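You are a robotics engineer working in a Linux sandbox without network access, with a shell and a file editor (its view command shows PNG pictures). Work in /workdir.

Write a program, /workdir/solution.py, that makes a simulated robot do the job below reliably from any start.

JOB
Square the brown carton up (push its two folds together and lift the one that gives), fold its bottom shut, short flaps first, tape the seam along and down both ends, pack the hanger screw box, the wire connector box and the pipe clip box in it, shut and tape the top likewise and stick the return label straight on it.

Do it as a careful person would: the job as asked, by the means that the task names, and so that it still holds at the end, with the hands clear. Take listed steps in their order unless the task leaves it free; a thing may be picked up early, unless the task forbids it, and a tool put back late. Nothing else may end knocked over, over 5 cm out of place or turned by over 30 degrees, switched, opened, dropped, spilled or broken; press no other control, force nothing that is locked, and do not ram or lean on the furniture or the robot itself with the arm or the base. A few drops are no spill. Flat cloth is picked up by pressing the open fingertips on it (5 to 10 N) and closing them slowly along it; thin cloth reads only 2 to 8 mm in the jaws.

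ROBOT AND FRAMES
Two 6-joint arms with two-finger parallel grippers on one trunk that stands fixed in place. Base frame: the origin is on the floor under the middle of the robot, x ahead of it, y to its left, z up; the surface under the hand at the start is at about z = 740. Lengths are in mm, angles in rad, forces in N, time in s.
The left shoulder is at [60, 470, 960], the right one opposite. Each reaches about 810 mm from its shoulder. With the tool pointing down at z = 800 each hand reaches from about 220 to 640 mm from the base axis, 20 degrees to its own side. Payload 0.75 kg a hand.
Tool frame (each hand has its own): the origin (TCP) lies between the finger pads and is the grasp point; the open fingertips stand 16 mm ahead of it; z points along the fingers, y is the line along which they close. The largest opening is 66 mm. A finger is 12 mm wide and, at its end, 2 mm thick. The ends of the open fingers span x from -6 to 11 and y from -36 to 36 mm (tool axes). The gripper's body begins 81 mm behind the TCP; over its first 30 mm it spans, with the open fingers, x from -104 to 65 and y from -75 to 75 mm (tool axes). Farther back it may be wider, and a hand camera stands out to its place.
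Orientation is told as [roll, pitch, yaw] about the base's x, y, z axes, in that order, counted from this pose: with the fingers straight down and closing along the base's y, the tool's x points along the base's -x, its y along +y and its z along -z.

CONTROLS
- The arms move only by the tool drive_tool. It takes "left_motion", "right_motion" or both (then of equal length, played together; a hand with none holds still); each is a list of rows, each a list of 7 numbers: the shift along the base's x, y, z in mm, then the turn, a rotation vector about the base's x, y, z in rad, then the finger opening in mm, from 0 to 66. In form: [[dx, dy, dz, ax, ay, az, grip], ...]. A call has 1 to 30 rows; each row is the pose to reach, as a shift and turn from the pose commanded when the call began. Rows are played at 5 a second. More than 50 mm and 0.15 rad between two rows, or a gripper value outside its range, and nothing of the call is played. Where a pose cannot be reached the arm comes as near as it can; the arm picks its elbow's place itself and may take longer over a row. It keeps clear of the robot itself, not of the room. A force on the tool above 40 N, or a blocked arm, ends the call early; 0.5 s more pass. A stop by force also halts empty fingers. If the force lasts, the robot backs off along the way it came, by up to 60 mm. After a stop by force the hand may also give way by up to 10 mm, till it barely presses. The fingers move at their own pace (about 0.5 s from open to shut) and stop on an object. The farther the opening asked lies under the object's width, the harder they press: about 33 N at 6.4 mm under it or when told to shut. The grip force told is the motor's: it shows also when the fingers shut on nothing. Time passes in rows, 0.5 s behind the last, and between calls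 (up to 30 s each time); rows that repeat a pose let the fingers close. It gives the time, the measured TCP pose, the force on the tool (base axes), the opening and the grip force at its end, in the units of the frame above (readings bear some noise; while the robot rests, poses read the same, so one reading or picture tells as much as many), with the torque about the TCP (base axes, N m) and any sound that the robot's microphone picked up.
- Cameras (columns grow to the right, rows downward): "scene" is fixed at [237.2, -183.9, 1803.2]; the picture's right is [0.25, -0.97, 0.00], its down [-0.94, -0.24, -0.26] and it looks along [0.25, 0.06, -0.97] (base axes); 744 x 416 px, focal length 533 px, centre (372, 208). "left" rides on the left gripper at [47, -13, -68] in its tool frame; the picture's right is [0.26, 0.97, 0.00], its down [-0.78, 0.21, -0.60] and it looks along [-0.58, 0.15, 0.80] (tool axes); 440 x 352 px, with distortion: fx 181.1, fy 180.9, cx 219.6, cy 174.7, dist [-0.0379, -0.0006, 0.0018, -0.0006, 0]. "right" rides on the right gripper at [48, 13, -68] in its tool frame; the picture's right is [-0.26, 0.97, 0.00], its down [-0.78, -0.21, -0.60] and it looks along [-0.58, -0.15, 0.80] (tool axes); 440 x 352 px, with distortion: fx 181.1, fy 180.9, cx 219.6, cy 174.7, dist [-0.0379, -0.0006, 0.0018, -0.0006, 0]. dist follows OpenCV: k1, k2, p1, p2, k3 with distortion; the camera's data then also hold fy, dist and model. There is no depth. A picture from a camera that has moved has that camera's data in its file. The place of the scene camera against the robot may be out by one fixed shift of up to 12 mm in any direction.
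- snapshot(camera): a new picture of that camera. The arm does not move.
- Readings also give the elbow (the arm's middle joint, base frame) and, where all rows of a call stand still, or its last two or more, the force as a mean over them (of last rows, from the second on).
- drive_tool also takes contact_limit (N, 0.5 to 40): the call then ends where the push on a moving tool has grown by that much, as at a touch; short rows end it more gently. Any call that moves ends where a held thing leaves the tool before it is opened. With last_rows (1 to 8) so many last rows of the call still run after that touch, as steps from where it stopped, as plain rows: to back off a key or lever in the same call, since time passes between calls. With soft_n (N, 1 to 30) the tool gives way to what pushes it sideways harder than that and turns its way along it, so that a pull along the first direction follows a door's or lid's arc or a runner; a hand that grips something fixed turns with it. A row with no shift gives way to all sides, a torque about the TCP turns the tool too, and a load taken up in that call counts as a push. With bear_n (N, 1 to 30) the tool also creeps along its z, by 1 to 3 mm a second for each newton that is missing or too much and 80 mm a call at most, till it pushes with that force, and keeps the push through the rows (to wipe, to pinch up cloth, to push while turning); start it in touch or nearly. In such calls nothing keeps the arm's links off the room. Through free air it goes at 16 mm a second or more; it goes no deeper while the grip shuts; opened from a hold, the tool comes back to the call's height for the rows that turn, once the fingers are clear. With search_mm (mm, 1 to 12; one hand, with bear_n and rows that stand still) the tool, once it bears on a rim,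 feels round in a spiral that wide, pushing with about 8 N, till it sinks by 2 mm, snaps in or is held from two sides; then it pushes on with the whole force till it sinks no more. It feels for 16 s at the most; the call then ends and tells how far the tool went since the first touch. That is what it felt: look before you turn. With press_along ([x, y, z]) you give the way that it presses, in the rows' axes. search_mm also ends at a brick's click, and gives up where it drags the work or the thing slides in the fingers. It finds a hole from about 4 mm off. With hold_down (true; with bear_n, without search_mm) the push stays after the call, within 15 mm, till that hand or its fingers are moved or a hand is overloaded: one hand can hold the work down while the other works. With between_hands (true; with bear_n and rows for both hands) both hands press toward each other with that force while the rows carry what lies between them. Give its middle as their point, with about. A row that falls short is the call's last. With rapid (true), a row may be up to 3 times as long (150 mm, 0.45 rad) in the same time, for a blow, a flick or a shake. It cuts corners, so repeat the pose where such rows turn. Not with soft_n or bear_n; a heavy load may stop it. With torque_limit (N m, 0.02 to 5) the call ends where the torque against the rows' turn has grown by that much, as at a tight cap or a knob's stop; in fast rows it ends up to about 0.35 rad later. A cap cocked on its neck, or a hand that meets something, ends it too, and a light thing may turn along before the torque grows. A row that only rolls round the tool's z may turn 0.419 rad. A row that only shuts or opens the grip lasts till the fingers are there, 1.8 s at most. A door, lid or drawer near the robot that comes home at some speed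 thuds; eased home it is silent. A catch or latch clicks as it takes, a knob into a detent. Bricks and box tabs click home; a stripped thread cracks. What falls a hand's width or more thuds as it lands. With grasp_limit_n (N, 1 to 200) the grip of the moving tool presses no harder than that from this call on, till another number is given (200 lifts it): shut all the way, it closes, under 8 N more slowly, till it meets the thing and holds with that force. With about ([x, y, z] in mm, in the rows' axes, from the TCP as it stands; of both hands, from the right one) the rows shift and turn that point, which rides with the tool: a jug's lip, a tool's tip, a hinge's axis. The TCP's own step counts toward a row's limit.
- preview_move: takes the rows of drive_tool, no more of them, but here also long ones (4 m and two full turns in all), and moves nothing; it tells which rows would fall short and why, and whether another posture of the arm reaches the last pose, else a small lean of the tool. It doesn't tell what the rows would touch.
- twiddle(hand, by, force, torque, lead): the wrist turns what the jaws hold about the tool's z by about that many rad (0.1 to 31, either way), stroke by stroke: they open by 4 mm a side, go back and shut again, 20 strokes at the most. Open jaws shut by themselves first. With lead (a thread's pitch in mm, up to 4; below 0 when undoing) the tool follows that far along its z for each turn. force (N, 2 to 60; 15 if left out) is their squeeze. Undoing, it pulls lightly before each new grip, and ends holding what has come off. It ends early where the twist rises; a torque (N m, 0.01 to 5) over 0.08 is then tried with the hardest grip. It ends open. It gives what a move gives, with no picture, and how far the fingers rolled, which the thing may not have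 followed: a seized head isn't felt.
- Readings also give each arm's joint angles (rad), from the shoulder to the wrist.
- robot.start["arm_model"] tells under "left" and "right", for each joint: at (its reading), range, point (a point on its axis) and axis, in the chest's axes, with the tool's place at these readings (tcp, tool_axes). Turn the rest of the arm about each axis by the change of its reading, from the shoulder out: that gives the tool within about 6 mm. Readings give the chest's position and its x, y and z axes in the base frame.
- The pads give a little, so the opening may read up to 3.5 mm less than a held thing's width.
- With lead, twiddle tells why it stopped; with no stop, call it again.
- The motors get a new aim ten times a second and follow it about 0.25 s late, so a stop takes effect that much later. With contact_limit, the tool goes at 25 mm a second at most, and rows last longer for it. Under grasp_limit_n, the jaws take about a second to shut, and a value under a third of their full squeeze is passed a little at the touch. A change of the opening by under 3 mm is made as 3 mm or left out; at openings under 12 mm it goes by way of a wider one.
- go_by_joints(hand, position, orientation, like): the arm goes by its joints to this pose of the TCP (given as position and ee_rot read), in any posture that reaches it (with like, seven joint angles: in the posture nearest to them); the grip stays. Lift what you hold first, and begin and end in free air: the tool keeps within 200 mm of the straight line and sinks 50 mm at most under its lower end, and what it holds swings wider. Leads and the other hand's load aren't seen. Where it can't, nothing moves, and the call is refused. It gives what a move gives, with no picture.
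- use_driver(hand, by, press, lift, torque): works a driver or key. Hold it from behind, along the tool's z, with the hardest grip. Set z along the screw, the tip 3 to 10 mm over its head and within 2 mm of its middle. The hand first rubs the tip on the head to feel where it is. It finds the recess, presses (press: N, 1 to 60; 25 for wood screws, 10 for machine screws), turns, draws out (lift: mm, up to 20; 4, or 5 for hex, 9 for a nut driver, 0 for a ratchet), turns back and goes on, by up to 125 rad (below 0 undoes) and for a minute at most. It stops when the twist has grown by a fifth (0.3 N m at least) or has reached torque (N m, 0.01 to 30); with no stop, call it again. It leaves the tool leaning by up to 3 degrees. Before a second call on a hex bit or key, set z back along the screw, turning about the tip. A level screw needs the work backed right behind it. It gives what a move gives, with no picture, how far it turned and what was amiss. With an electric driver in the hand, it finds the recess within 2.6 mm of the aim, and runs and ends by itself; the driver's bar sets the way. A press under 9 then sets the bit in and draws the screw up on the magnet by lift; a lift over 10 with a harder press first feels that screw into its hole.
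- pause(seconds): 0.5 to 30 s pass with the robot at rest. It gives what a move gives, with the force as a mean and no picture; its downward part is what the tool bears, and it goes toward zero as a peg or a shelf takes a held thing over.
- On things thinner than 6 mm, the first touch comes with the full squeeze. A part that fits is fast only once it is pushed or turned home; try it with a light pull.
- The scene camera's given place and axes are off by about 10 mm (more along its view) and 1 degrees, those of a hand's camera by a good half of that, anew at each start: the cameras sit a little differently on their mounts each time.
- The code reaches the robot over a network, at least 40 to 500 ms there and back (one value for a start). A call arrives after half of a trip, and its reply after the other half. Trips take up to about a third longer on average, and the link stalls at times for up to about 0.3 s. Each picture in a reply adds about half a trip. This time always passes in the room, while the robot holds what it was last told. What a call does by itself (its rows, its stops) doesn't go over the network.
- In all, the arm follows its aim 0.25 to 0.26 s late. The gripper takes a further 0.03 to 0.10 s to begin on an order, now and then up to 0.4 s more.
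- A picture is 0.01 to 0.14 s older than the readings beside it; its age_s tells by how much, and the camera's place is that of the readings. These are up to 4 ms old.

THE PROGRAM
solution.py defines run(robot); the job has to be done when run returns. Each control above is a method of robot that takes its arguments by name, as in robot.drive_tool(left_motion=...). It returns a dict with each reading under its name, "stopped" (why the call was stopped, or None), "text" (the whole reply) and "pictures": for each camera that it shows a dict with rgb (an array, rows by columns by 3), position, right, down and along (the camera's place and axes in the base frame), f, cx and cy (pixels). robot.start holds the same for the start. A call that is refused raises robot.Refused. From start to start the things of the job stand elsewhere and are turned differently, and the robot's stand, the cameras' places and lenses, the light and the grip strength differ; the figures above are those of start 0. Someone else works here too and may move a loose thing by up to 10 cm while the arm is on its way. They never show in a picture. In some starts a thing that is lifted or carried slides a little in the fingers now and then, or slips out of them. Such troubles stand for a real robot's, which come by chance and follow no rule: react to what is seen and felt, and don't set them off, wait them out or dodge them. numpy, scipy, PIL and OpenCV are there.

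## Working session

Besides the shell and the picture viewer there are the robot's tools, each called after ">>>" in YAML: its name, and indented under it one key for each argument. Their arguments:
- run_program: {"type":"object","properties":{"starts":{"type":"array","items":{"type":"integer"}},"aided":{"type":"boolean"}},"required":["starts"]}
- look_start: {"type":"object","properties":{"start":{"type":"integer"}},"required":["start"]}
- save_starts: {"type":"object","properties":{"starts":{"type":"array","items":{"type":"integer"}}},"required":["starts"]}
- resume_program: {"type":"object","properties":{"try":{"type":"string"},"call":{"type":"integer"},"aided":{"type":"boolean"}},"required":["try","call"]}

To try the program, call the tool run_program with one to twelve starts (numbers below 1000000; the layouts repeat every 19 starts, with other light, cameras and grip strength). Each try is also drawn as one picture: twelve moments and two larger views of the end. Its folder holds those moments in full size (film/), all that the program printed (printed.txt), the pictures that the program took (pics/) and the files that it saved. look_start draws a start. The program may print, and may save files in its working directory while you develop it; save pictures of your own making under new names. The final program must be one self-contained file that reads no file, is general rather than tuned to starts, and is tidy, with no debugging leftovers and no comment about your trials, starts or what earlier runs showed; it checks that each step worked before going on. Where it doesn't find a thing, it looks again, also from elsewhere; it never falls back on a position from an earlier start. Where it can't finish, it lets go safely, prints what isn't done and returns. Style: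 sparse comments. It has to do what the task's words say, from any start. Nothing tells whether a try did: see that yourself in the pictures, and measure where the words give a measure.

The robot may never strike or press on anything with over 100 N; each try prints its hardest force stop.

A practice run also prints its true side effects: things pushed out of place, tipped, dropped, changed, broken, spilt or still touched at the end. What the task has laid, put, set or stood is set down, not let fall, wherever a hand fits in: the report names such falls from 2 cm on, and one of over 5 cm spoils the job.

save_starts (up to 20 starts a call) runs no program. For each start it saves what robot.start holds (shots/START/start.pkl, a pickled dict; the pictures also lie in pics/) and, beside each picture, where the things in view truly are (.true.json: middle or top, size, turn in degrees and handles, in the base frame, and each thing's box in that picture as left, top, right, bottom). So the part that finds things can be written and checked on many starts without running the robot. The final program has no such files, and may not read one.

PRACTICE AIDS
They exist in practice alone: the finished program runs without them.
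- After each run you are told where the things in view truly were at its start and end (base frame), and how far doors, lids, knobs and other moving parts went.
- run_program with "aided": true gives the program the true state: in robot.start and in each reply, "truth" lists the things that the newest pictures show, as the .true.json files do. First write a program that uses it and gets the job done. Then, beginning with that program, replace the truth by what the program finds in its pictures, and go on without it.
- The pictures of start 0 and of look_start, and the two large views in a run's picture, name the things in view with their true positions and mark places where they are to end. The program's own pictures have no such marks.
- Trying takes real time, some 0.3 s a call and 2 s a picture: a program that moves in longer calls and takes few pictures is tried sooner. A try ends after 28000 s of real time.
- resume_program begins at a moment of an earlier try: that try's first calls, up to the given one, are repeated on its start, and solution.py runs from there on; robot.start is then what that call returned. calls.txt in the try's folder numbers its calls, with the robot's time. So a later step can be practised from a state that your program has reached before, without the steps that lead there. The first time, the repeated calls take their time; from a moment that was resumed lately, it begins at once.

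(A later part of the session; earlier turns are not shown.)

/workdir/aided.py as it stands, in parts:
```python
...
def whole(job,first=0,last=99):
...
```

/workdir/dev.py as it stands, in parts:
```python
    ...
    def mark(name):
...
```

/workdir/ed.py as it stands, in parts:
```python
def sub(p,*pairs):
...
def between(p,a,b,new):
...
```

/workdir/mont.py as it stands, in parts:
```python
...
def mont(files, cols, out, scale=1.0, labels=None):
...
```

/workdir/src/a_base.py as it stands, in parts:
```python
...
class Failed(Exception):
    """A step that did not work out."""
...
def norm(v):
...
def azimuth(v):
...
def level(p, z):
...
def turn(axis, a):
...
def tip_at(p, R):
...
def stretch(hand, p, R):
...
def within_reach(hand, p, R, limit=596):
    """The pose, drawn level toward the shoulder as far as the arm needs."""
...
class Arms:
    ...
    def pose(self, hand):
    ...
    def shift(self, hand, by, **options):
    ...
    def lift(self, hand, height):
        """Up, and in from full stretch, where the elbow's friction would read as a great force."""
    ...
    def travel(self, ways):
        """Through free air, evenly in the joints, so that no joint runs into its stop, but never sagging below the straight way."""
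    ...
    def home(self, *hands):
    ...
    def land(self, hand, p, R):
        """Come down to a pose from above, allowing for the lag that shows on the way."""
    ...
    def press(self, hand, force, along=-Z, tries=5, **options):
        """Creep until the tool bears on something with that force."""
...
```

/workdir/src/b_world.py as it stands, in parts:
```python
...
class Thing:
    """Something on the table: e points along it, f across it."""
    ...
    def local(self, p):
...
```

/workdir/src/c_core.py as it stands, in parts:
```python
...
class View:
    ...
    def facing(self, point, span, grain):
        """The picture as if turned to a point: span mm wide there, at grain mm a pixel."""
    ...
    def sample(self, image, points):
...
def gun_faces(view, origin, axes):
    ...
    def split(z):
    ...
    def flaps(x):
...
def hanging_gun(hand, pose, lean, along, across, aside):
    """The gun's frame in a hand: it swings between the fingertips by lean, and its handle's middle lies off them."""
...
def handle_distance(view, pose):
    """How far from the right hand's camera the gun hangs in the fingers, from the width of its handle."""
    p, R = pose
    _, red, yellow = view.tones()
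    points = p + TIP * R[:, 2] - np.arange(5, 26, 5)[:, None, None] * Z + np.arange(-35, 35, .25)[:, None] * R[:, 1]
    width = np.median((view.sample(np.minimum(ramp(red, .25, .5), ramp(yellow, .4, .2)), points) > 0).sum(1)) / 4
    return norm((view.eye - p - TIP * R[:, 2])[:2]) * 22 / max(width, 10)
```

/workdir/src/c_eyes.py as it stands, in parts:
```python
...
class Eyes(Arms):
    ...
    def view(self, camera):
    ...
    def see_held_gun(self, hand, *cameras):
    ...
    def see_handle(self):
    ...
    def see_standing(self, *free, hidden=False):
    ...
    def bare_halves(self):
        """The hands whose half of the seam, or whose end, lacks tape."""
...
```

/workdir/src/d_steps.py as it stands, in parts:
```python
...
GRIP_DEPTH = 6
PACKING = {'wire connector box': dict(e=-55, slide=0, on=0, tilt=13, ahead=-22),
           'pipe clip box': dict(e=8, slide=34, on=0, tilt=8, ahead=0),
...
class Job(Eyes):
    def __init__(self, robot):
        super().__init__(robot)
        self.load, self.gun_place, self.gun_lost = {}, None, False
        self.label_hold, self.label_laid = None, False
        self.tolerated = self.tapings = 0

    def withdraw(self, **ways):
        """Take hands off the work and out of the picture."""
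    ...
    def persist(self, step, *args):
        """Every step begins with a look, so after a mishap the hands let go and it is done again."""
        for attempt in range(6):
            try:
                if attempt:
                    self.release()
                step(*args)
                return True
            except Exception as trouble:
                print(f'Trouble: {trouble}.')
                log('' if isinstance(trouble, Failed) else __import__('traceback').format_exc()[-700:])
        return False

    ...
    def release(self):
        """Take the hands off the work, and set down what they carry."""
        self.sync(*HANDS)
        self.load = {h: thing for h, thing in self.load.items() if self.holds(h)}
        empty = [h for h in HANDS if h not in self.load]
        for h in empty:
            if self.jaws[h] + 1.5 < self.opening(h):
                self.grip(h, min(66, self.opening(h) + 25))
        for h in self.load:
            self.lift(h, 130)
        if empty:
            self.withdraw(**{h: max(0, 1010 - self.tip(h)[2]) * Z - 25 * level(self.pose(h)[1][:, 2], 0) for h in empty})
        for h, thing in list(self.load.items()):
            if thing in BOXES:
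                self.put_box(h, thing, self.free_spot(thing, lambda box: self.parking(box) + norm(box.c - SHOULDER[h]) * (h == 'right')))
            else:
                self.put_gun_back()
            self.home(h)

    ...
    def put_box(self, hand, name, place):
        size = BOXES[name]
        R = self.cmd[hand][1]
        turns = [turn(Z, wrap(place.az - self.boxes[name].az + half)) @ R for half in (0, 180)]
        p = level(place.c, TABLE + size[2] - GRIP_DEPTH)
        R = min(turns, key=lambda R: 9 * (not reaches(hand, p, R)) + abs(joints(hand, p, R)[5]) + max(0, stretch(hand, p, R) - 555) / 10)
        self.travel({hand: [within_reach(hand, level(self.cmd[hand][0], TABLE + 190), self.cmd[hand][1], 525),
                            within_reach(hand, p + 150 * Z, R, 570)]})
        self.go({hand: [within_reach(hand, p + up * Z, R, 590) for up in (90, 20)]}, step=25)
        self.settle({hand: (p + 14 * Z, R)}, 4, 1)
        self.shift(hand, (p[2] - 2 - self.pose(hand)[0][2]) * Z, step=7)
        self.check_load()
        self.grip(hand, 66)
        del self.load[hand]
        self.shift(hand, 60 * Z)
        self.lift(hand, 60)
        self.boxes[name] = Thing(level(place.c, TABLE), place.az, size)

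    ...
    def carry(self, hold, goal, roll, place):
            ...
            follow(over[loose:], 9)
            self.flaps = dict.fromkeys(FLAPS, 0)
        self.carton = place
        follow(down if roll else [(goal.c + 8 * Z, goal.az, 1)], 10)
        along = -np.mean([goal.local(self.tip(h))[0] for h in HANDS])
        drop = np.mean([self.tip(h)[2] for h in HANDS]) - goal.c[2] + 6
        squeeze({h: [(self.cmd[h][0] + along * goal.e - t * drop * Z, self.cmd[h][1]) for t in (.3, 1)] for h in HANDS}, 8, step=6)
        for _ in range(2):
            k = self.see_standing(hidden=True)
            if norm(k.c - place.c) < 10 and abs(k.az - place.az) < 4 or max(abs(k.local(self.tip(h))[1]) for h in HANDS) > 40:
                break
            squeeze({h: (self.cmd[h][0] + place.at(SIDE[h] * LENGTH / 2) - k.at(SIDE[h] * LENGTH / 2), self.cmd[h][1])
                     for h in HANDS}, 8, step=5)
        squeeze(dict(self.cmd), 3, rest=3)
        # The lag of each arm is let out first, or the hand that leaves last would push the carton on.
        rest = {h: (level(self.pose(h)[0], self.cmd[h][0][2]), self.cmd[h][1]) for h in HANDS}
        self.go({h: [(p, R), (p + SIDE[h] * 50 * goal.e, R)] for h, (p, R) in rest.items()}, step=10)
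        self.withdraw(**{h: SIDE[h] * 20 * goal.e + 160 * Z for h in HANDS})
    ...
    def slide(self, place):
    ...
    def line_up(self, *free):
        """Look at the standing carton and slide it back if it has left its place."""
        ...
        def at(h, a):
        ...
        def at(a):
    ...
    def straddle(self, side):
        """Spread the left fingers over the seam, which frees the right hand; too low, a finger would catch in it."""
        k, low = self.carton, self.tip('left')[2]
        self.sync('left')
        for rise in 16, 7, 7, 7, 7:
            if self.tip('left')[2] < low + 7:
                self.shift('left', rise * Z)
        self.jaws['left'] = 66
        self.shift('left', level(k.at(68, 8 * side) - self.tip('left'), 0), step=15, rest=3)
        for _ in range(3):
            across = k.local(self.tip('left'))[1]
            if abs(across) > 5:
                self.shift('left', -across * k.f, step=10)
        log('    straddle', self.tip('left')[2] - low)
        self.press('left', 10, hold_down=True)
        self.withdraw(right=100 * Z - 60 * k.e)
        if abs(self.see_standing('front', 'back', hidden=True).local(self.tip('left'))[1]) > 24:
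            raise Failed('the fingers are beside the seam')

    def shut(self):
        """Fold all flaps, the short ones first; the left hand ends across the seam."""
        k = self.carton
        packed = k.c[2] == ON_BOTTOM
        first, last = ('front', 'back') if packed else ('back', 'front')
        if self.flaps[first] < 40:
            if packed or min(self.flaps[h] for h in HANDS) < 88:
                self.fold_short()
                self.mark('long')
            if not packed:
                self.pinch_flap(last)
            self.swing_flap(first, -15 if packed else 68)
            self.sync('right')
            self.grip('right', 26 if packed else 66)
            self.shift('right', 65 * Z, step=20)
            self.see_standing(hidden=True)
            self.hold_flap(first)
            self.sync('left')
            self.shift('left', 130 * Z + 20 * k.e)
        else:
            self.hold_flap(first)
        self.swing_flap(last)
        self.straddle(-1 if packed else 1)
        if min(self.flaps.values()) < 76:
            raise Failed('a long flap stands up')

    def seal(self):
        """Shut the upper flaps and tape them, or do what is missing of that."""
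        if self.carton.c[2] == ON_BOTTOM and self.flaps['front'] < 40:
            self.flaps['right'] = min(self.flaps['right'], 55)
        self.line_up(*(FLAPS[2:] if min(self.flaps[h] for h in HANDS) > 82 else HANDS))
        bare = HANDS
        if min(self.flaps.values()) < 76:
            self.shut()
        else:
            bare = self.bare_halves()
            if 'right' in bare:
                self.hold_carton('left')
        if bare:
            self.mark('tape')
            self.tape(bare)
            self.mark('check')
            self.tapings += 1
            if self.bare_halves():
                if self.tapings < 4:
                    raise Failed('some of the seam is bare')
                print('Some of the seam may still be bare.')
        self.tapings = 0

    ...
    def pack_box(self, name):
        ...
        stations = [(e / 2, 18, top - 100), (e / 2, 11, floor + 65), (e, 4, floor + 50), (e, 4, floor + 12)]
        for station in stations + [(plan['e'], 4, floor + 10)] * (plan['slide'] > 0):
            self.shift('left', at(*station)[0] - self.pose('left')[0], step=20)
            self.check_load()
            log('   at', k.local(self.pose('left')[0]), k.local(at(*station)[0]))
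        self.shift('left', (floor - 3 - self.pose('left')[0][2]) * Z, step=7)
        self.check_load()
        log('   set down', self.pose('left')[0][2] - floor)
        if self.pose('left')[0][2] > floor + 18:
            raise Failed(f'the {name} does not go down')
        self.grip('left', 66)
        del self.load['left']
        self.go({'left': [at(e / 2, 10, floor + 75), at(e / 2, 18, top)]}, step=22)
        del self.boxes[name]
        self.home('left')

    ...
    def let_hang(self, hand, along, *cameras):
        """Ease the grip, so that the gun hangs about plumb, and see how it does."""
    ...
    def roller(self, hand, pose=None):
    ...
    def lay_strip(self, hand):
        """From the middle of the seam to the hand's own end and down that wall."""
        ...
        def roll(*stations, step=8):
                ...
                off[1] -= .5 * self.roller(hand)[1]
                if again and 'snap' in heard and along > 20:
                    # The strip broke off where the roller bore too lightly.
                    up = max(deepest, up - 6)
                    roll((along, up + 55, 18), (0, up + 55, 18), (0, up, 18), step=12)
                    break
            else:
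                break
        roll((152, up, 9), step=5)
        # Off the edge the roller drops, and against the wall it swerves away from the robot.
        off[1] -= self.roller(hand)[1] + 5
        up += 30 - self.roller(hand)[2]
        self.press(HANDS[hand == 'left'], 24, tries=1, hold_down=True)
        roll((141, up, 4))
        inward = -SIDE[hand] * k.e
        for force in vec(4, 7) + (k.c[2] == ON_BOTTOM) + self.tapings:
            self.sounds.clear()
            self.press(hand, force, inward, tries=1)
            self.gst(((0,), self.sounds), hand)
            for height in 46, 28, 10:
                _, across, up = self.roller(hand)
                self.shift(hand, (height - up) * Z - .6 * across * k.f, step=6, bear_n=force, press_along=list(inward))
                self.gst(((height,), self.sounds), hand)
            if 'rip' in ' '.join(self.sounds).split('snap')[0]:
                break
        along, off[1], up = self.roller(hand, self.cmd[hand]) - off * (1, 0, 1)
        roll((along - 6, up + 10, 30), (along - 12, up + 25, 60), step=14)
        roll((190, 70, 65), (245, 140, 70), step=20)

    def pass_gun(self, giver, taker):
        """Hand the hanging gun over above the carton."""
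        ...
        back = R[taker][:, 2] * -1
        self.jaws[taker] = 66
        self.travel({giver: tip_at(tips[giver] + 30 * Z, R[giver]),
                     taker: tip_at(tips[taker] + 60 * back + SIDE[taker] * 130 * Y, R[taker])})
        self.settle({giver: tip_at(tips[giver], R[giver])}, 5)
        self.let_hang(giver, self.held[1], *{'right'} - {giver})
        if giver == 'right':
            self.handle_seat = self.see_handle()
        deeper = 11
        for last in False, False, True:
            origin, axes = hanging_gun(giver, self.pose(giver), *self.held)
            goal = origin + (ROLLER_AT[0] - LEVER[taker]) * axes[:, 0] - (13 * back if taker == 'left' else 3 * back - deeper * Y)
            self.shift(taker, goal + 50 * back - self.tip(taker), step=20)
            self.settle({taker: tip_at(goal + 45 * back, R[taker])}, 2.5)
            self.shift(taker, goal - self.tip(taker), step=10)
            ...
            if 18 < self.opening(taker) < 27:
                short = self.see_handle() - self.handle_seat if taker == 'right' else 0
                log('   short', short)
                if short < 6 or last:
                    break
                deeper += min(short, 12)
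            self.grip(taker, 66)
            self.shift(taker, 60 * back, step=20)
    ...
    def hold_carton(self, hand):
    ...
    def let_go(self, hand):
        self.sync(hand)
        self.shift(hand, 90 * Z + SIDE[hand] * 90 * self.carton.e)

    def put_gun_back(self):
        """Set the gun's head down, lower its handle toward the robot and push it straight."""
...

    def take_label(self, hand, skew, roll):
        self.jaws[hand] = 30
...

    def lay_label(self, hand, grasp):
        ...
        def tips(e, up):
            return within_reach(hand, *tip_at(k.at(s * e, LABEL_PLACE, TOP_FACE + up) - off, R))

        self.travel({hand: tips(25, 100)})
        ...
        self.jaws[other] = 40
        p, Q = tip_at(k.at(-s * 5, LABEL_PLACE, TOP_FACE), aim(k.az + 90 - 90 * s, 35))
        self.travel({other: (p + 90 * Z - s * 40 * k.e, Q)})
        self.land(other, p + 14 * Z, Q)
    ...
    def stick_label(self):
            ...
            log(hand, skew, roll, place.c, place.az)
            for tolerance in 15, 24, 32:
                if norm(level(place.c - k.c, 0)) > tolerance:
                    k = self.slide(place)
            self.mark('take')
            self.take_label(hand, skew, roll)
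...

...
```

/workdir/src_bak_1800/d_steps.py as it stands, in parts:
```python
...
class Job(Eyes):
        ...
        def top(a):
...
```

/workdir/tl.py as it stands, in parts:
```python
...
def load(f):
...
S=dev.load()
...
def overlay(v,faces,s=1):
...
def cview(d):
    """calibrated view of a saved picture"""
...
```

```bash
cd /workdir; cp -r src src_bak_0300; cat ed.py; cat > /tmp/e1.py <<'EOF'
from ed import *
sub('src/d_steps.py',"""        roll((152, up, 9), step=5)
""","""        roll((152, up, 9), step=5)
        self.view(HANDS[hand == 'left'])
""")
EOF
PYTHONPATH=.:$PYTHONPATH python3 /tmp/e1.py; cat resume.txt; grep -n "view(HANDS" src/d_steps.py
```

```text
def sub(p,*pairs):
    p='/workdir/src/'+p if '/' not in p else p
    s=open(p).read()
    for a,b in zip(pairs[::2],pairs[1::2]):
        assert s.count(a)==1,(p,a,s.count(a)); s=s.replace(a,b)
    open(p,'w').write(s)
def between(p,a,b,new):
    p='/workdir/src/'+p
    s=open(p).read(); assert s.count(a)==1,(a,s.count(a)); i=s.index(a); j=s.index(b,i+1); open(p,'w').write(s[:i]+new+s[j:])
91
842:        self.view(HANDS[hand == 'left'])
```

>>> resume_program:
  try: "135_start91"
  call: 569
  aided: true

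```text
start 91: the program ran to its end; ended at 1060 s after 48 calls; force stops 0; side effects: rt carton back top is still touched; rt carton front top is still touched; rt gun is still touched; picture: runs/137_start91/film.png
truly, at the start (base frame, mm): brown carton middle [418.0, -254.0, 742.0], turned -66.0 degrees; hanger screw box middle [344.0, 67.0, 760.0], turned -82.0 degrees; brown carton inside top [377.0, -272.0, 828.0], turned -66.0 degrees; wire connector box middle [493.0, 138.0, 760.0], turned 22.0 degrees; pipe clip box middle [452.0, -35.0, 758.0], turned -3.0 degrees; return label middle [641.0, -62.0, 815.0], turned -112.0 degrees; brown carton left bottom flap middle [322.0, -259.0, 749.0], turned to 0.0 degrees (shut 90.0, open 0.0); brown carton left wall middle [404.0, -222.0, 749.0], turned to 2.0 degrees (shut 90.0, open 0.0); brown carton front bottom flap middle [333.0, -292.0, 742.0], turned to 0.0 degrees (shut 90.0, open 0.0); brown carton left top flap middle [486.0, -185.0, 749.0], turned to 0.0 degrees (shut 90.0, open 0.0); brown carton front top flap middle [504.0, -215.0, 742.0], turned to 0.0 degrees (shut 90.0, open 0.0); brown carton back bottom flap middle [402.0, -447.0, 752.0], turned to 0.0 degrees (shut 90.0, open 0.0); brown carton back wall middle [488.0, -409.0, 752.0], turned to 178.0 degrees (shut 90.0, open 0.0); label feeder middle [665.0, -71.0, 777.0], turned -112.0 degrees; brown carton back top flap middle [573.0, -370.0, 752.0], turned to 0.0 degrees (shut 90.0, open 0.0)
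truly, at the end (base frame, mm): brown carton middle [487.0, -4.0, 792.0], turned -92.0 degrees; return label middle [641.0, -62.0, 815.0], turned -112.0 degrees; brown carton left top flap middle [404.0, 75.0, 833.0], turned to 98.0 degrees (shut 90.0, open 0.0); brown carton front top flap middle [444.0, -3.0, 843.0], turned to 90.3 degrees (shut 90.0, open 0.0); brown carton left wall middle [404.0, 118.0, 792.0], turned to 88.1 degrees (shut 90.0, open 0.0); brown carton back top flap middle [356.0, -5.0, 843.0], turned to 90.3 degrees (shut 90.0, open 0.0); brown carton back wall middle [313.0, -4.0, 792.0], turned to 91.9 degrees (shut 90.0, open 0.0); red tape gun middle [361.0, -242.0, 1085.0], turned 74.0 degrees; brown carton right top flap middle [396.0, -83.0, 839.0], turned to 90.0 degrees (shut 90.0, open 0.0); brown carton right wall middle [396.0, -126.0, 792.0], turned to 88.1 degrees (shut 90.0, open 0.0); label feeder middle [665.0, -71.0, 777.0], turned -112.0 degrees
truly, parts that move: brown carton left bottom flap turns from 90 (shut) to 0 (open) degrees: 0 at the start, 0 to 0 on the way, 0 at the end; brown carton left wall turns from 90 (shut) to 0 (open) degrees: 2 at the start, 2 to 88.1 on the way, 88.1 at the end; brown carton front bottom flap turns from 90 (shut) to 0 (open) degrees: 0 at the start, 0 to 0 on the way, 0 at the end; brown carton left top flap turns from 90 (shut) to 0 (open) degrees: 0 at the start, 0 to 98 on the way, 98 at the end; brown carton front top flap turns from 90 (shut) to 0 (open) degrees: 0 at the start, 0 to 90.3 on the way, 90.3 at the end; brown carton back bottom flap turns from 90 (shut) to 0 (open) degrees: 0 at the start, 0 to 0 on the way, 0 at the end; brown carton back wall turns from 90 (shut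) to 0 (open) degrees: 178 at the start, 91.9 to 178 on the way, 91.9 at the end; brown carton back top flap turns from 90 (shut) to 0 (open) degrees: 0 at the start, 0 to 90.3 on the way, 90.3 at the end
```

```bash
cd /workdir; grep -A1 "((152" runs/137_start91/log.txt | cut -c1-120; ls runs/137_start91/p | grep left; cat > /tmp/v.py <<'EOF'
from tl import *
import glob
f=glob.glob('/workdir/runs/137_start91/p/*_left.pkl')[0]
d=load(f); v=cview(d); n=int(f.split('/')[-1][:4]); d2=load('137_start91/%04d'%(n-1)); v2=cview(d2)
fr=S.hanging_gun('right',d['pose']['right'],*d['held'])
p,R=d['pose']['right']; e=pickle.load(open(glob.glob('/workdir/runs/137_start91/st_*')[0],'rb'))
a=overlay(v,S.gun_faces(v,*fr)); v3=v2.facing(fr[0]+100*fr[1][:,0],480,1.1); b=overlay(v3,S.gun_faces(v3,*fr))
mont([cv2.resize(v.rgb[...,::-1],None,fx=1.5,fy=1.5),cv2.resize(a,None,fx=1.5,fy=1.5),b],3,'v/a.png',1,['a','b','c'])
EOF
PYTHONPATH=.:$PYTHONPATH python3 /tmp/v.py
```

```text
   ((152, 13, 9), []) est (145,-5,19) true (164,11,-4) slope 16 carton (-1,-2,0) g23 holder (69,1,56) (3,-3,13) F (3,-4,
#595 L(406,72,861) lag(-13,2,0) F(-7,8,27) g66 bear24
0594_left.pkl
0594_left.png
```

View /workdir/v/a.png

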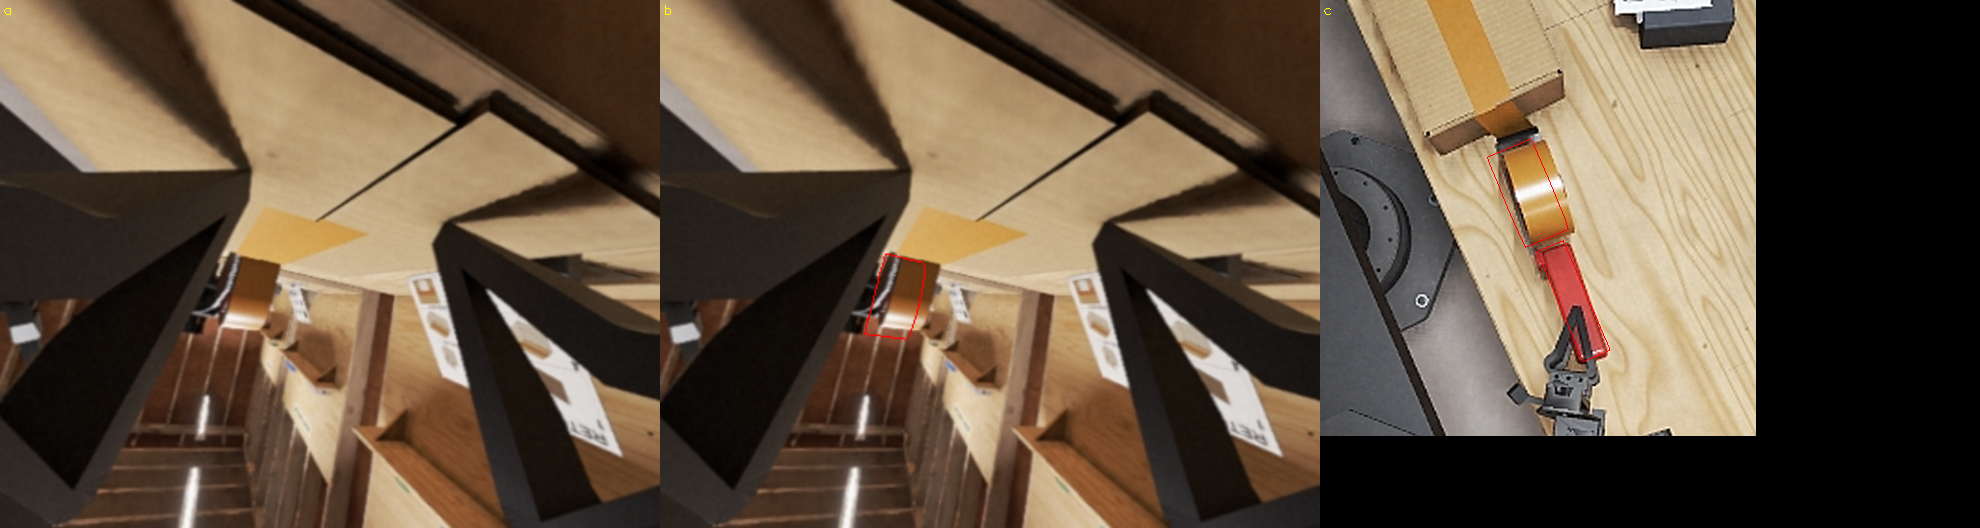

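```bash
cd /workdir; python3 slides.py 134 135 | cut -c1-170; cat tgrip.py; sed -n '/^== 9/,$p' runs/135_start91/log.txt | grep -v "^#" | cut -c1-160 | head -40
```

```text
134_start76 9 (403,10) 93 to (405,170) 90 (427,173,93) (417,172,94) => (415,168,95) {(0, False), (0, False)}
134_start78 9 (385,27) 94 to (350,-60) 90 (395,-60,86) (396,-63,85) => (402,-61,82) {(0, True), (0, True)}
134_start78 9 (402,-61) 82 to (350,-60) 90 (397,-57,85) (396,-62,86) => (403,-60,91) {(0, True), (0, True)}
134_start78 9 (403,-60) 91 to (350,-60) 90 (411,-58,85) => (412,-58,86) {(0, True), (0, True)}
134_start79 9 (400,22) 91 to (400,150) 90 (416,154,93) (410,152,94) => (406,148,93) {(0, False), (0, False)}
134_start80 9 (402,10) 90 to (390,170) 90 (427,172,93) (411,174,93) => (425,171,96) {(0, True), (0, False)}
134_start80 9 (425,171) 96 to (390,170) 90 (432,169,94) (425,164,98) => (426,161,99) {(0, True), (0, False)}
134_start80 9 (426,161) 99 to (390,170) 90 (434,164,95) (428,167,99) => (446,158,99) {(0, True), (0, True)}
134_start81 2 (417,-32) 95 to (425,-40) 90 (428,-40,91) => (433,-40,91) {(0, False), (0, False)}
134_start81 9 (416,27) 94 to (420,-150) 90 (441,-153,83) (434,-152,84) => (433,-148,85) {(0, False), (0, False)}
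134_start83 9 (362,-22) 93 to (360,100) 90 (386,102,90) (373,102,90) => (353,97,89) {(0, True), (0, False)}
134_start86 2 (352,-50) 85 to (385,-60) 90 (391,-59,89) => (390,-58,90) {(0, False), (180, False)}
134_start86 8 (404,-1) 89 to (385,0) 90 (402,1,89) (392,1,90) => (392,2,89) {(0, False), (0, False)}
134_start87 9 (425,23) 92 to (430,-100) 90 (449,-100,86) (439,-100,86) => (441,-99,88) {(0, False), (0, False)}
135_start88 9 (386,13) 92 to (370,210) 90 (410,214,93) (402,212,94) => (407,216,96) {(0, True), (0, False)}
135_start88 9 (407,216) 96 to (370,210) 90 (410,210,95) (404,206,99) => (403,207,99) {(0, True), (0, True)}
135_start88 9 (403,207) 99 to (370,210) 90 (411,207,97) (405,205,101) => (420,195,102) {(0, True), (0, True)}
135_start89 9 (412,33) 93 to (370,190) 90 (407,197,92) (394,194,93) => (401,200,95) {(0, True), (0, False)}
135_start89 9 (401,200) 95 to (370,190) 90 (417,192,93) (415,185,97) => (428,184,99) {(0, True), (0, False)}
135_start89 9 (428,184) 99 to (370,190) 90 (467,197,102) => (472,197,103) {(0, True), (0, False)}
135_start90 4 (326,-38) 96 to (330,-40) 95 (324,-36,94) => (324,-36,94) {(0, True), (0, True)}
135_start90 8 (336,-31) 94 to (330,-40) 95 (341,-40,93) (341,-41,92) => (340,-42,95) {(0, True), (0, True)}
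135_start90 9 (340,-43) 95 to (330,160) 90 (360,161,89) (355,162,91) => (360,157,92) {(0, True), (0, False)}
135_start90 9 (360,157) 92 to (330,160) 90 (360,156,91) (360,159,91) => (359,159,92) {(0, True), (0, True)}
135_start91 5 (414,-3) 90 to (390,0) 90 (404,0,89) (397,0,89) => (400,-0,89) {(0, True), (0, False)}
135_start91 9 (400,12) 90 to (380,-190) 90 (418,-196,87) (403,-196,85) => (412,-188,82) {(0, False), (0, True)}
135_start91 9 (412,-188) 82 to (380,-190) 90 (437,-195,82) (428,-185,82) => (434,-182,75) {(0, False), (0, True)}
135_start91 9 (434,-182) 75 to (380,-190) 90 (468,-193,76) (463,-189,78) => (467,-188,75) {(0, False), (0, True)}
135_start91 9 (466,-189) 75 to (450,-180) 80 (481,-180,76) (478,-179,78) => (478,-176,75) {(0, False), (0, True)}
135_start92 9 (354,-7) 97 to (350,-240) 90 (372,-238,86) (371,-241,85) => (370,-241,84) {(0, True), (0, True)}
135_start93 2 (351,-58) 94 to (390,-60) 90 (389,-62,91) => (392,-59,91) {(180, False), (180, False)}
135_start93 5 (454,177) 86 to (390,0) 90 (449,3,90) => (447,-0,85) {(0, True), (0, True)}
135_start93 6 (446,-1) 85 to (390,0) 90 (403,3,92) (391,-0,90) => (386,-3,89) {(0, False), (0, False)}
135_start94 2 (428,2) 92 to (425,-40) 90 (433,-38,89) => (431,-38,87) {(0, False), (0, False)}
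135_start94 9 (425,14) 92 to (425,-150) 90 (447,-151,85) (434,-151,86) => (429,-147,88) {(0, False), (0, False)}
135_start95 9 (397,13) 91 to (395,170) 90 (414,174,95) (406,172,96) => (397,164,90) {(0, False), (0, False)}
135_start98 8 (418,-1) 87 to (390,0) 90 (412,-1,90) (399,-0,90) => (393,1,89) {(0, False), (0, False)}
135_start99 9 (399,5) 91 to (390,170) 90 (424,174,92) (408,173,93) => (405,175,94) {(0, True), (0, False)}
from tl import *
import sys
def depth(view,hand,pose,held):
    """width of the handle at the fingertips"""
    o,A=S.hanging_gun(hand,pose,held[0],0,0,0)
    light,red,yellow=view.tones()
    m=np.minimum(S.ramp(red,.25,.5),S.ramp(yellow,.4,.2))
    ws=[]
    for along in (-10,0,10,20):
        pts=o+along*A[:,0]+np.arange(-35,35,.25)[None,:,None]*A[:,1]
        ws.append((view.sample(m.astype(np.float32),pts)>0).sum()*.25)
    h=abs((view.eye-o)@A[:,2])
    return np.array(ws), h*22/np.median(ws)-h+15
res=[]
for run in sorted(sum((glob.glob(f'/workdir/runs/{r}_start*') for r in sys.argv[1:]),[])):
    txt=run.split('/')[-1]
    for f in sorted(glob.glob(run+'/p/*_right.pkl')):
        d=pickle.load(open(f,'rb'))
        if 'let_hang' not in d['who']: continue
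        hand='right'; T={t['name']:t for t in d['truth'] or []}
        if 'red tape gun' not in T or d['jaws'][hand]!=0: continue
        who=d['who'][d['who'].index('let_hang')-1]
        if who=='take_gun': continue
        t=T['red tape gun']; c=np.array(t['centre']); h=np.array(t['handles'][0]); a=S.unit(c-h); p,R=d['pose'][hand]
        w=S.unit(np.cross(a,-S.SIDE[hand]*R[:,1])); u=S.turn(w,-10.3)@a; A=np.stack([u,np.cross(w,u),w],1); off=(h-p-16*R[:,2])@A
        d=load(f); v=cview(d)
        e=S.handle_distance(v,(p,R))
        txt+=f" {who[:3]}{off[2]:.0f}/{e:.0f}"; res.append((off[2],e))
    print(txt)
r=np.array(res); r=r[np.isfinite(r).all(1)]; print(np.median(r[:,1]-r[:,0]),np.std(r[:,1]-r[:,0]))
== 9 stick the label on @call 918 pics 166 clock 1627 real 2550 cpu 106
  standing (400,12,793) 90 moved (-1,0) err ? l96 r95 f90 b89 []
   share 0.78 [642.4 -59.6 -22.2]
left -15 -90 [ 380. -190.    0.] 90
base {'left': (0, False), 'right': (0, True)}
span 249.9 [array([123.7,  10.7,  -0.2]), array([-126.1,   17.8,   -6.5])]
  standing (418,-196,793) 87 moved (38,-6) err (2,1,2) l96/98 r95/90 f90/90 b89/90 [88.1]
  standing (403,-196,793) 85 moved (-16,0) err (2,0,1) l96/98 r95/90 f90/90 b89/90 [88.1]
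SLIDE from (400,12,793) 90 to (380,-190,793) 90
  standing (412,-188,793) 82 moved (9,8) err ? l96 r95 f90 b89 [88.1]
base {'left': (0, False), 'right': (0, True)}
span 251.6 [array([126.4,  27.1,  -0.2]), array([-124.8,   14.2,   -3.5])]
  standing (437,-195,793) 82 moved (57,-5) err (2,0,0) l96/98 r95/90 f90/90 b89/90 [88.1]
  standing (428,-185,793) 82 moved (-9,11) err (1,1,1) l96/98 r95/90 f90/90 b89/90 [88.0]
SLIDE from (412,-188,793) 82 to (380,-190,793) 90
  standing (434,-182,793) 75 moved (6,3) err ? l96 r95 f90 b89 [88.0]
base {'left': (0, False), 'right': (0, True)}
span 251.1 [array([133.9,  26. ,  -1.9]), array([-117. ,   15.7,   -4.8])]
  standing (468,-193,793) 76 moved (88,-3) err (2,1,0) l96/98 r95/90 f90/90 b89/90 [88.0]
  standing (463,-189,793) 78 moved (-5,4) err (2,0,0) l96/98 r95/90 f90/90 b89/90 [88.0]
SLIDE from (434,-182,793) 75 to (380,-190,793) 90
  standing (467,-188,793) 75 moved (4,0) err ? l96 r95 f90 b89 [88.0]
== take @call 981 pics 177 clock 1763 real 2779 cpu 119
   share 0.79 [642.1 -60.  -21.6]
== lay @call 991 pics 178 clock 1785 real 2802 cpu 119
  standing (467,-188,793) 75 moved (-0,1) err (2,2,-1) l96/98 r95/90 f90/90 b89/90 [88.0]
  standing (467,-189,793) 76 moved (0,-1) err (2,0,1) l96/98 r95/90 f90/90 b89/90 [88.0]
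   label share 1.01 [ 0.6  0.4 -1. ]
  standing (467,-189,793) 75 moved (0,-1) err ? l96 r95 f90 b89 [88.0]
   share 0.08 [ 435.3 -250.8   78.8]
Trouble: the label is not on the carton.

  standing (466,-189,793) 75 moved (-1,-0) err ? l96 r95 f90 b89 [88.0]
   share 0.08 [ 435.9 -250.8   78.8]
   share 0.51 [222.3 432.2 -40. ]
left 0 -90 [ 450. -180.    0.] 80
base {'left': (0, False), 'right': (0, True)}
span 249.3 [array([132.2, -11.8,   9.1]), array([-116.6,    1.2,    0.1])]
  standing (481,-180,793) 76 moved (31,-0) err (3,1,-1) l96/98 r95/90 f90/90 b89/90 [88.0]
  standing (478,-179,793) 78 moved (-3,2) err (2,2,0) l96/98 r95/90 f90/90 b89/90 [88.0]
```

```bash
cd /workdir; cat > /tmp/e1.py <<'EOF'
from ed import *
D='d_steps.py'
# wall taping
between(D,"        roll((152, up, 9), step=5)\n","        along, off[1], up = self.roller",
"""        roll((152, up, 9), step=5)
        self.press(HANDS[hand == 'left'], 24, tries=1, hold_down=True)
        inward, seat = -SIDE[hand] * k.e, self.held[1]
        for force in vec(4, 5.5, 7) + (k.c[2] == ON_BOTTOM) + self.tapings:
            # Off the edge the gun sags and swings in the fingers, and against the wall it swerves away from the robot.
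            for along in 150, 146:
                self.see_held_gun(hand, 'scene')
                self.gst(((-1,), []), hand)
                off[:] = self.roller(hand, self.cmd[hand]) - self.roller(hand) - (0, 7, 0)
                roll((along, 44, 4))
            self.sounds.clear()
            self.press(hand, force, inward, tries=1)
            self.gst(((0,), self.sounds), hand)
            for height in 56, 38, 20:
                _, across, up = self.roller(hand)
                self.shift(hand, (height - up) * Z - .6 * across * k.f, step=6, bear_n=force, press_along=list(inward))
                self.gst(((height,), self.sounds), hand)
            if 'rip' in ' '.join(self.sounds).split('snap')[0]:
                break
        self.held[1] = seat
""")
# hand-over
between('c_core.py',"    points = p + TIP * R[:, 2] - np.arange(5, 26, 5)","    return norm((view.eye - p",
"""    points = p + TIP * R[:, 2] - np.arange(5, 26, 5)[:, None, None] * Z + np.arange(-45, 45, .25)[:, None] * R[:, 1]
    width = np.median((view.sample(red - yellow, points) > .3).sum(1)) / 4
""")
sub(D,"""        deeper = 11
        for last in False, False, True:""","""        deeper, checked = 0, taker == 'left'
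        for _ in range(4):""",
"3 * back - deeper * Y)","3 * back - (11 + deeper) * Y)",
"""                short = self.see_handle() - self.handle_seat if taker == 'right' else 0
                log('   short', short)
                if short < 6 or last:
                    break
                deeper += min(short, 12)
""","""                short = 0 if checked else self.see_handle() - self.handle_seat
                log('   short', short)
                if short < 6:
                    break
                deeper, checked = min(short, 12), True
            else:
                deeper = 0
""")
sub(D,"""        self.shift(hand, 90 * Z + SIDE[hand] * 90 * self.carton.e)
""","""        self.shift(hand, 90 * Z + SIDE[hand] * 90 * self.carton.e)
        self.home(hand)
""")
# packing
sub(D,"'wire connector box': dict(e=-55, slide=0,","'wire connector box': dict(e=-55, slide=25,",
"> floor + 18:","> floor + 30:",
"""        for h in self.load:
            self.lift(h, 130)
""","""        for h in self.load:
            self.lift(h, max(130, ON_BOTTOM + 230 - self.pose(h)[0][2]))
""",
"""        self.travel({hand: [within_reach(hand, level(self.cmd[hand][0], TABLE + 190), self.cmd[hand][1], 525),
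                            within_reach(hand, p + 150 * Z, R, 570)]})
""","""        height = TABLE + 190 if self.carton.c[2] < ON_BOTTOM else ON_BOTTOM + 230
        self.travel({hand: [within_reach(hand, level(self.cmd[hand][0], height), self.cmd[hand][1], 525),
                            within_reach(hand, level(p, height - 6), R, 570)]})
""")
# checks
sub(D,"self.tolerated = self.tapings = 0","self.tolerated = self.tapings = self.attempt = 0\n        self.flaps_taped = False",
"""        for attempt in range(6):
            try:
                if attempt:""","""        for self.attempt in range(8):
            try:
                if self.attempt:""",
"""        if min(self.flaps.values()) < 76:
            raise Failed('a long flap stands up')
""","""        if min(self.flaps.values()) < 76 and self.attempt < 3:
            raise Failed('a long flap stands up')
        self.flaps.update(front=90, back=90)
""",
"""        self.line_up(*(FLAPS[2:] if min(self.flaps[h] for h in HANDS) > 82 else HANDS))
        bare = HANDS
        if min(self.flaps.values()) < 76:""","""        self.line_up(*(() if self.flaps_taped else FLAPS[2:] if min(self.flaps[h] for h in HANDS) > 82 else HANDS))
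        bare = HANDS
        if min(self.flaps.values()) < 76 and not self.flaps_taped:""",
"""        self.tapings = 0

""","""        self.tapings, self.flaps_taped = 0, False

""",
"""            self.see_standing('front', 'back', hidden=True)
            if min(self.flaps.values()) < 70:
                raise Failed('the tape does not hold the flaps')
""","""            self.see_standing(hidden=True)
""",
"""        roll((152, up, 9), step=5)
""","""        self.flaps_taped = True
        roll((152, up, 9), step=5)
""")
# label
sub(D,"""    def take_label(self""","""    def drag_carton(self, place):
        \"\"\"Slide the shut carton with the fingertips of both hands on its top.\"\"\"
        k = self.carton
        self.jaws.update(left=66, right=66)
        poses = {h: tip_at(k.at(SIDE[h] * 85, 0, 70), aim(k.az + 90 + 90 * SIDE[h], 50)) for h in HANDS}
        self.travel({h: (p + 70 * Z, R) for h, (p, R) in poses.items()})
        for h in HANDS:
            self.land(h, *poses[h])
        k = self.see_standing(hidden=True)
        for h in HANDS:
            self.press(h, 8, hold_down=True)
        for _ in range(4):
            spots = {h: k.local(self.tip(h)) for h in HANDS}
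            ways = {h: level(place.at(*spots[h]) - self.tip(h), 0) for h in HANDS}
            if max(map(norm, ways.values())) < 8 or np.abs([spot[1] for spot in spots.values()]).max() > 40:
                break
            self.go({h: within_reach(h, self.cmd[h][0] + ways[h], turn(Z, place.az - k.az) @ self.cmd[h][1]) for h in HANDS},
                    step=12, bear_n=9, press_along=[0, 0, -1])
            line = self.tip('left') - self.tip('right')
            self.carton = Thing((0, 0, k.c[2]), azimuth(line) + azimuth(spots['left'] - spots['right']))
            self.carton.c = level(self.tip('left') - self.carton.at(*spots['left']), k.c[2])
            k = self.see_standing(hidden=True)
            log('   tips', [I(k.local(self.tip(h))) for h in HANDS])
        self.go({h: (level(self.pose(h)[0], self.cmd[h][0][2]), self.cmd[h][1]) for h in HANDS}, step=10)
        self.withdraw(**{h: 110 * Z for h in HANDS})
        log('DRAGGED to', I(place.c), place.az)
        return self.see_standing()

    def take_label(self""",
"""            for tolerance in 15, 24, 32:
                if norm(level(place.c - k.c, 0)) > tolerance:
                    k = self.slide(place)
""","""            for tolerance in 15, 24:
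                if norm(level(place.c - k.c, 0)) > tolerance:
                    k = self.drag_carton(place)
""",
"""            return within_reach(hand, *tip_at(k.at(s * e, LABEL_PLACE, TOP_FACE + up) - off, R))
""","""            poses = [tip_at(k.at(s * (e + nearer), LABEL_PLACE, TOP_FACE + up) - off, R) for nearer in range(0, 50, 5)]
            return within_reach(hand, *next((pose for pose in poses if stretch(hand, *pose) < 596), poses[-1]))
""",
"""        p, Q = tip_at(k.at(-s * 5, LABEL_PLACE, TOP_FACE), aim(k.az + 90 - 90 * s, 35))
""","""        p, Q = tip_at(k.at(k.local(self.tip(hand))[0] - s * 45, LABEL_PLACE, TOP_FACE), aim(k.az + 90 - 90 * s, 35))
""")
EOF
PYTHONPATH=.:$PYTHONPATH python3 /tmp/e1.py; python3 tgrip.py 134 135 | cut -c1-150; grep -n "^== 9" runs/135_start91/log.txt runs/135_start89/log.txt
```

```text
134_start76 pas-7/76 put-10/72 pas-7/77 put-12/68
134_start77 pas-8/64 put17/86
134_start78 pas-5/69 put5/79 pas-4/70 put9/84
134_start79 pas-8/58 put-15/47 pas-10/54 put-5/58
134_start80 pas-11/66 put-14/62 pas-12/64 put-14/61
134_start81 pas-10/56 put-15/48 pas-10/55 put-12/51
134_start82 put9/79 put9/75 put2/55 put-12/7 put-14/6 put-15/19 put-14/26 put-14/36 put-13/47 put-12/53 put-11/65
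134_start83 put-8/73 pas-5/72 put-4/72 pas-7/69 put-5/71 pas-9/69 put-7/68
134_start84
134_start85 pas-14/63 put-13/63
134_start86 pas-9/51 put14/73
134_start87 pas-9/67 put-5/71 pas-8/69 put-6/69
135_start88 pas-9/61 put-14/54 pas-9/63 put-15/54
135_start89 pas-11/76 put-17/68 pas-13/72 put-16/69
135_start90 pas-1/68 put-5/64 pas-1/71 put-7/61
135_start91 pas-10/60 put-15/55 pas-9/64 put-16/55 put-11/63 put-9/65 put-10/65
135_start92 pas-11/74 put-16/67 pas-13/72 put-13/70
135_start93 pas-11/66 put-14/63 pas-10/65 put-12/64 pas-12/64 put-13/63
135_start94 pas-12/72 put-17/65 pas-11/72 put-5/78 pas-12/72 put-22/59
135_start95 pas-12/57 put-10/58 pas-10/62 put-12/58 put-15/63
135_start96 pas-7/49 put-7/49 put-6/58 pas-6/51 put-11/44
135_start97 pas-1/67 put3/66 pas-1/69 put-21/38
135_start98 pas-8/58 put-16/48
135_start99 pas-14/51 put-22/43 pas-14/52 put-20/43 put-12/55 put-13/55 put-11/55
71.91517341795168 11.644654974591525
runs/135_start91/log.txt:1138:== 9 stick the label on @call 918 pics 166 clock 1627 real 2550 cpu 106
runs/135_start89/log.txt:847:== 9 stick the label on @call 711 pics 123 clock 1206 real 1829 cpu 93
```

```bash
cd /workdir; cat > cfg.py <<'EOF'
exec(open('/workdir/aided.py').read())
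def main(s):
    s.watch=1; s.attempt=0; s.flaps_taped=False
    s.lay_strip('right'); s.let_go('left')
    s.pass_gun('right', 'left')
    s.travel({'left': tip_at(vec(320, 220, s.carton.c[2] + 105 + LEVER['left']), aim(0, LEAN['left'])), 'right': HOME['right']})
    s.let_hang('left', s.held[1])
    s.mark('strip2')
    s.see_standing(hidden=True)
    s.hold_carton('right')
    s.lay_strip('left')
    s.let_go('right')
    s.put_gun_back(); s.home()
    log(s.bare_halves())
    s.watch=0
    whole(s,9)
EOF
```

```text
(no output)
```

>>> resume_program:
  try: "135_start91"
  call: 569
  aided: true

```text
start 91: the program ran to its end; ended at 1539 s after 318 calls; force stops 0; side effects: none; picture: runs/138_start91/film.png
truly, at the start (base frame, mm): brown carton middle [418.0, -254.0, 742.0], turned -66.0 degrees; hanger screw box middle [344.0, 67.0, 760.0], turned -82.0 degrees; brown carton inside top [377.0, -272.0, 828.0], turned -66.0 degrees; wire connector box middle [493.0, 138.0, 760.0], turned 22.0 degrees; pipe clip box middle [452.0, -35.0, 758.0], turned -3.0 degrees; return label middle [641.0, -62.0, 815.0], turned -112.0 degrees; brown carton left bottom flap middle [322.0, -259.0, 749.0], turned to 0.0 degrees (shut 90.0, open 0.0); brown carton left wall middle [404.0, -222.0, 749.0], turned to 2.0 degrees (shut 90.0, open 0.0); brown carton front bottom flap middle [333.0, -292.0, 742.0], turned to 0.0 degrees (shut 90.0, open 0.0); brown carton left top flap middle [486.0, -185.0, 749.0], turned to 0.0 degrees (shut 90.0, open 0.0); brown carton front top flap middle [504.0, -215.0, 742.0], turned to 0.0 degrees (shut 90.0, open 0.0); brown carton back bottom flap middle [402.0, -447.0, 752.0], turned to 0.0 degrees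 (shut 90.0, open 0.0); brown carton back wall middle [488.0, -409.0, 752.0], turned to 178.0 degrees (shut 90.0, open 0.0); label feeder middle [665.0, -71.0, 777.0], turned -112.0 degrees; brown carton back top flap middle [573.0, -370.0, 752.0], turned to 0.0 degrees (shut 90.0, open 0.0)
truly, at the end (base frame, mm): brown carton middle [468.0, 19.0, 792.0], turned -86.0 degrees; return label middle [641.0, -62.0, 815.0], turned -112.0 degrees; red tape gun middle [548.0, -635.0, 769.0], turned 28.0 degrees
truly, parts that move: brown carton left bottom flap turns from 90 (shut) to 0 (open) degrees: 0 at the start, 0 to 0 on the way, 0 at the end; brown carton left wall turns from 90 (shut) to 0 (open) degrees: 2 at the start, 2 to 88.1 on the way, 88.1 at the end; brown carton front bottom flap turns from 90 (shut) to 0 (open) degrees: 0 at the start, 0 to 0 on the way, 0 at the end; brown carton left top flap turns from 90 (shut) to 0 (open) degrees: 0 at the start, 0 to 98 on the way, 97.7 at the end; brown carton front top flap turns from 90 (shut) to 0 (open) degrees: 0 at the start, 0 to 90.3 on the way, 90.3 at the end; brown carton back bottom flap turns from 90 (shut) to 0 (open) degrees: 0 at the start, 0 to 0 on the way, 0 at the end; brown carton back wall turns from 90 (shut) to 0 (open) degrees: 178 at the start, 91.9 to 178 on the way, 91.9 at the end; brown carton back top flap turns from 90 (shut) to 0 (open) degrees: 0 at the start, 0 to 90.3 on the way, 90.3 at the end
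```

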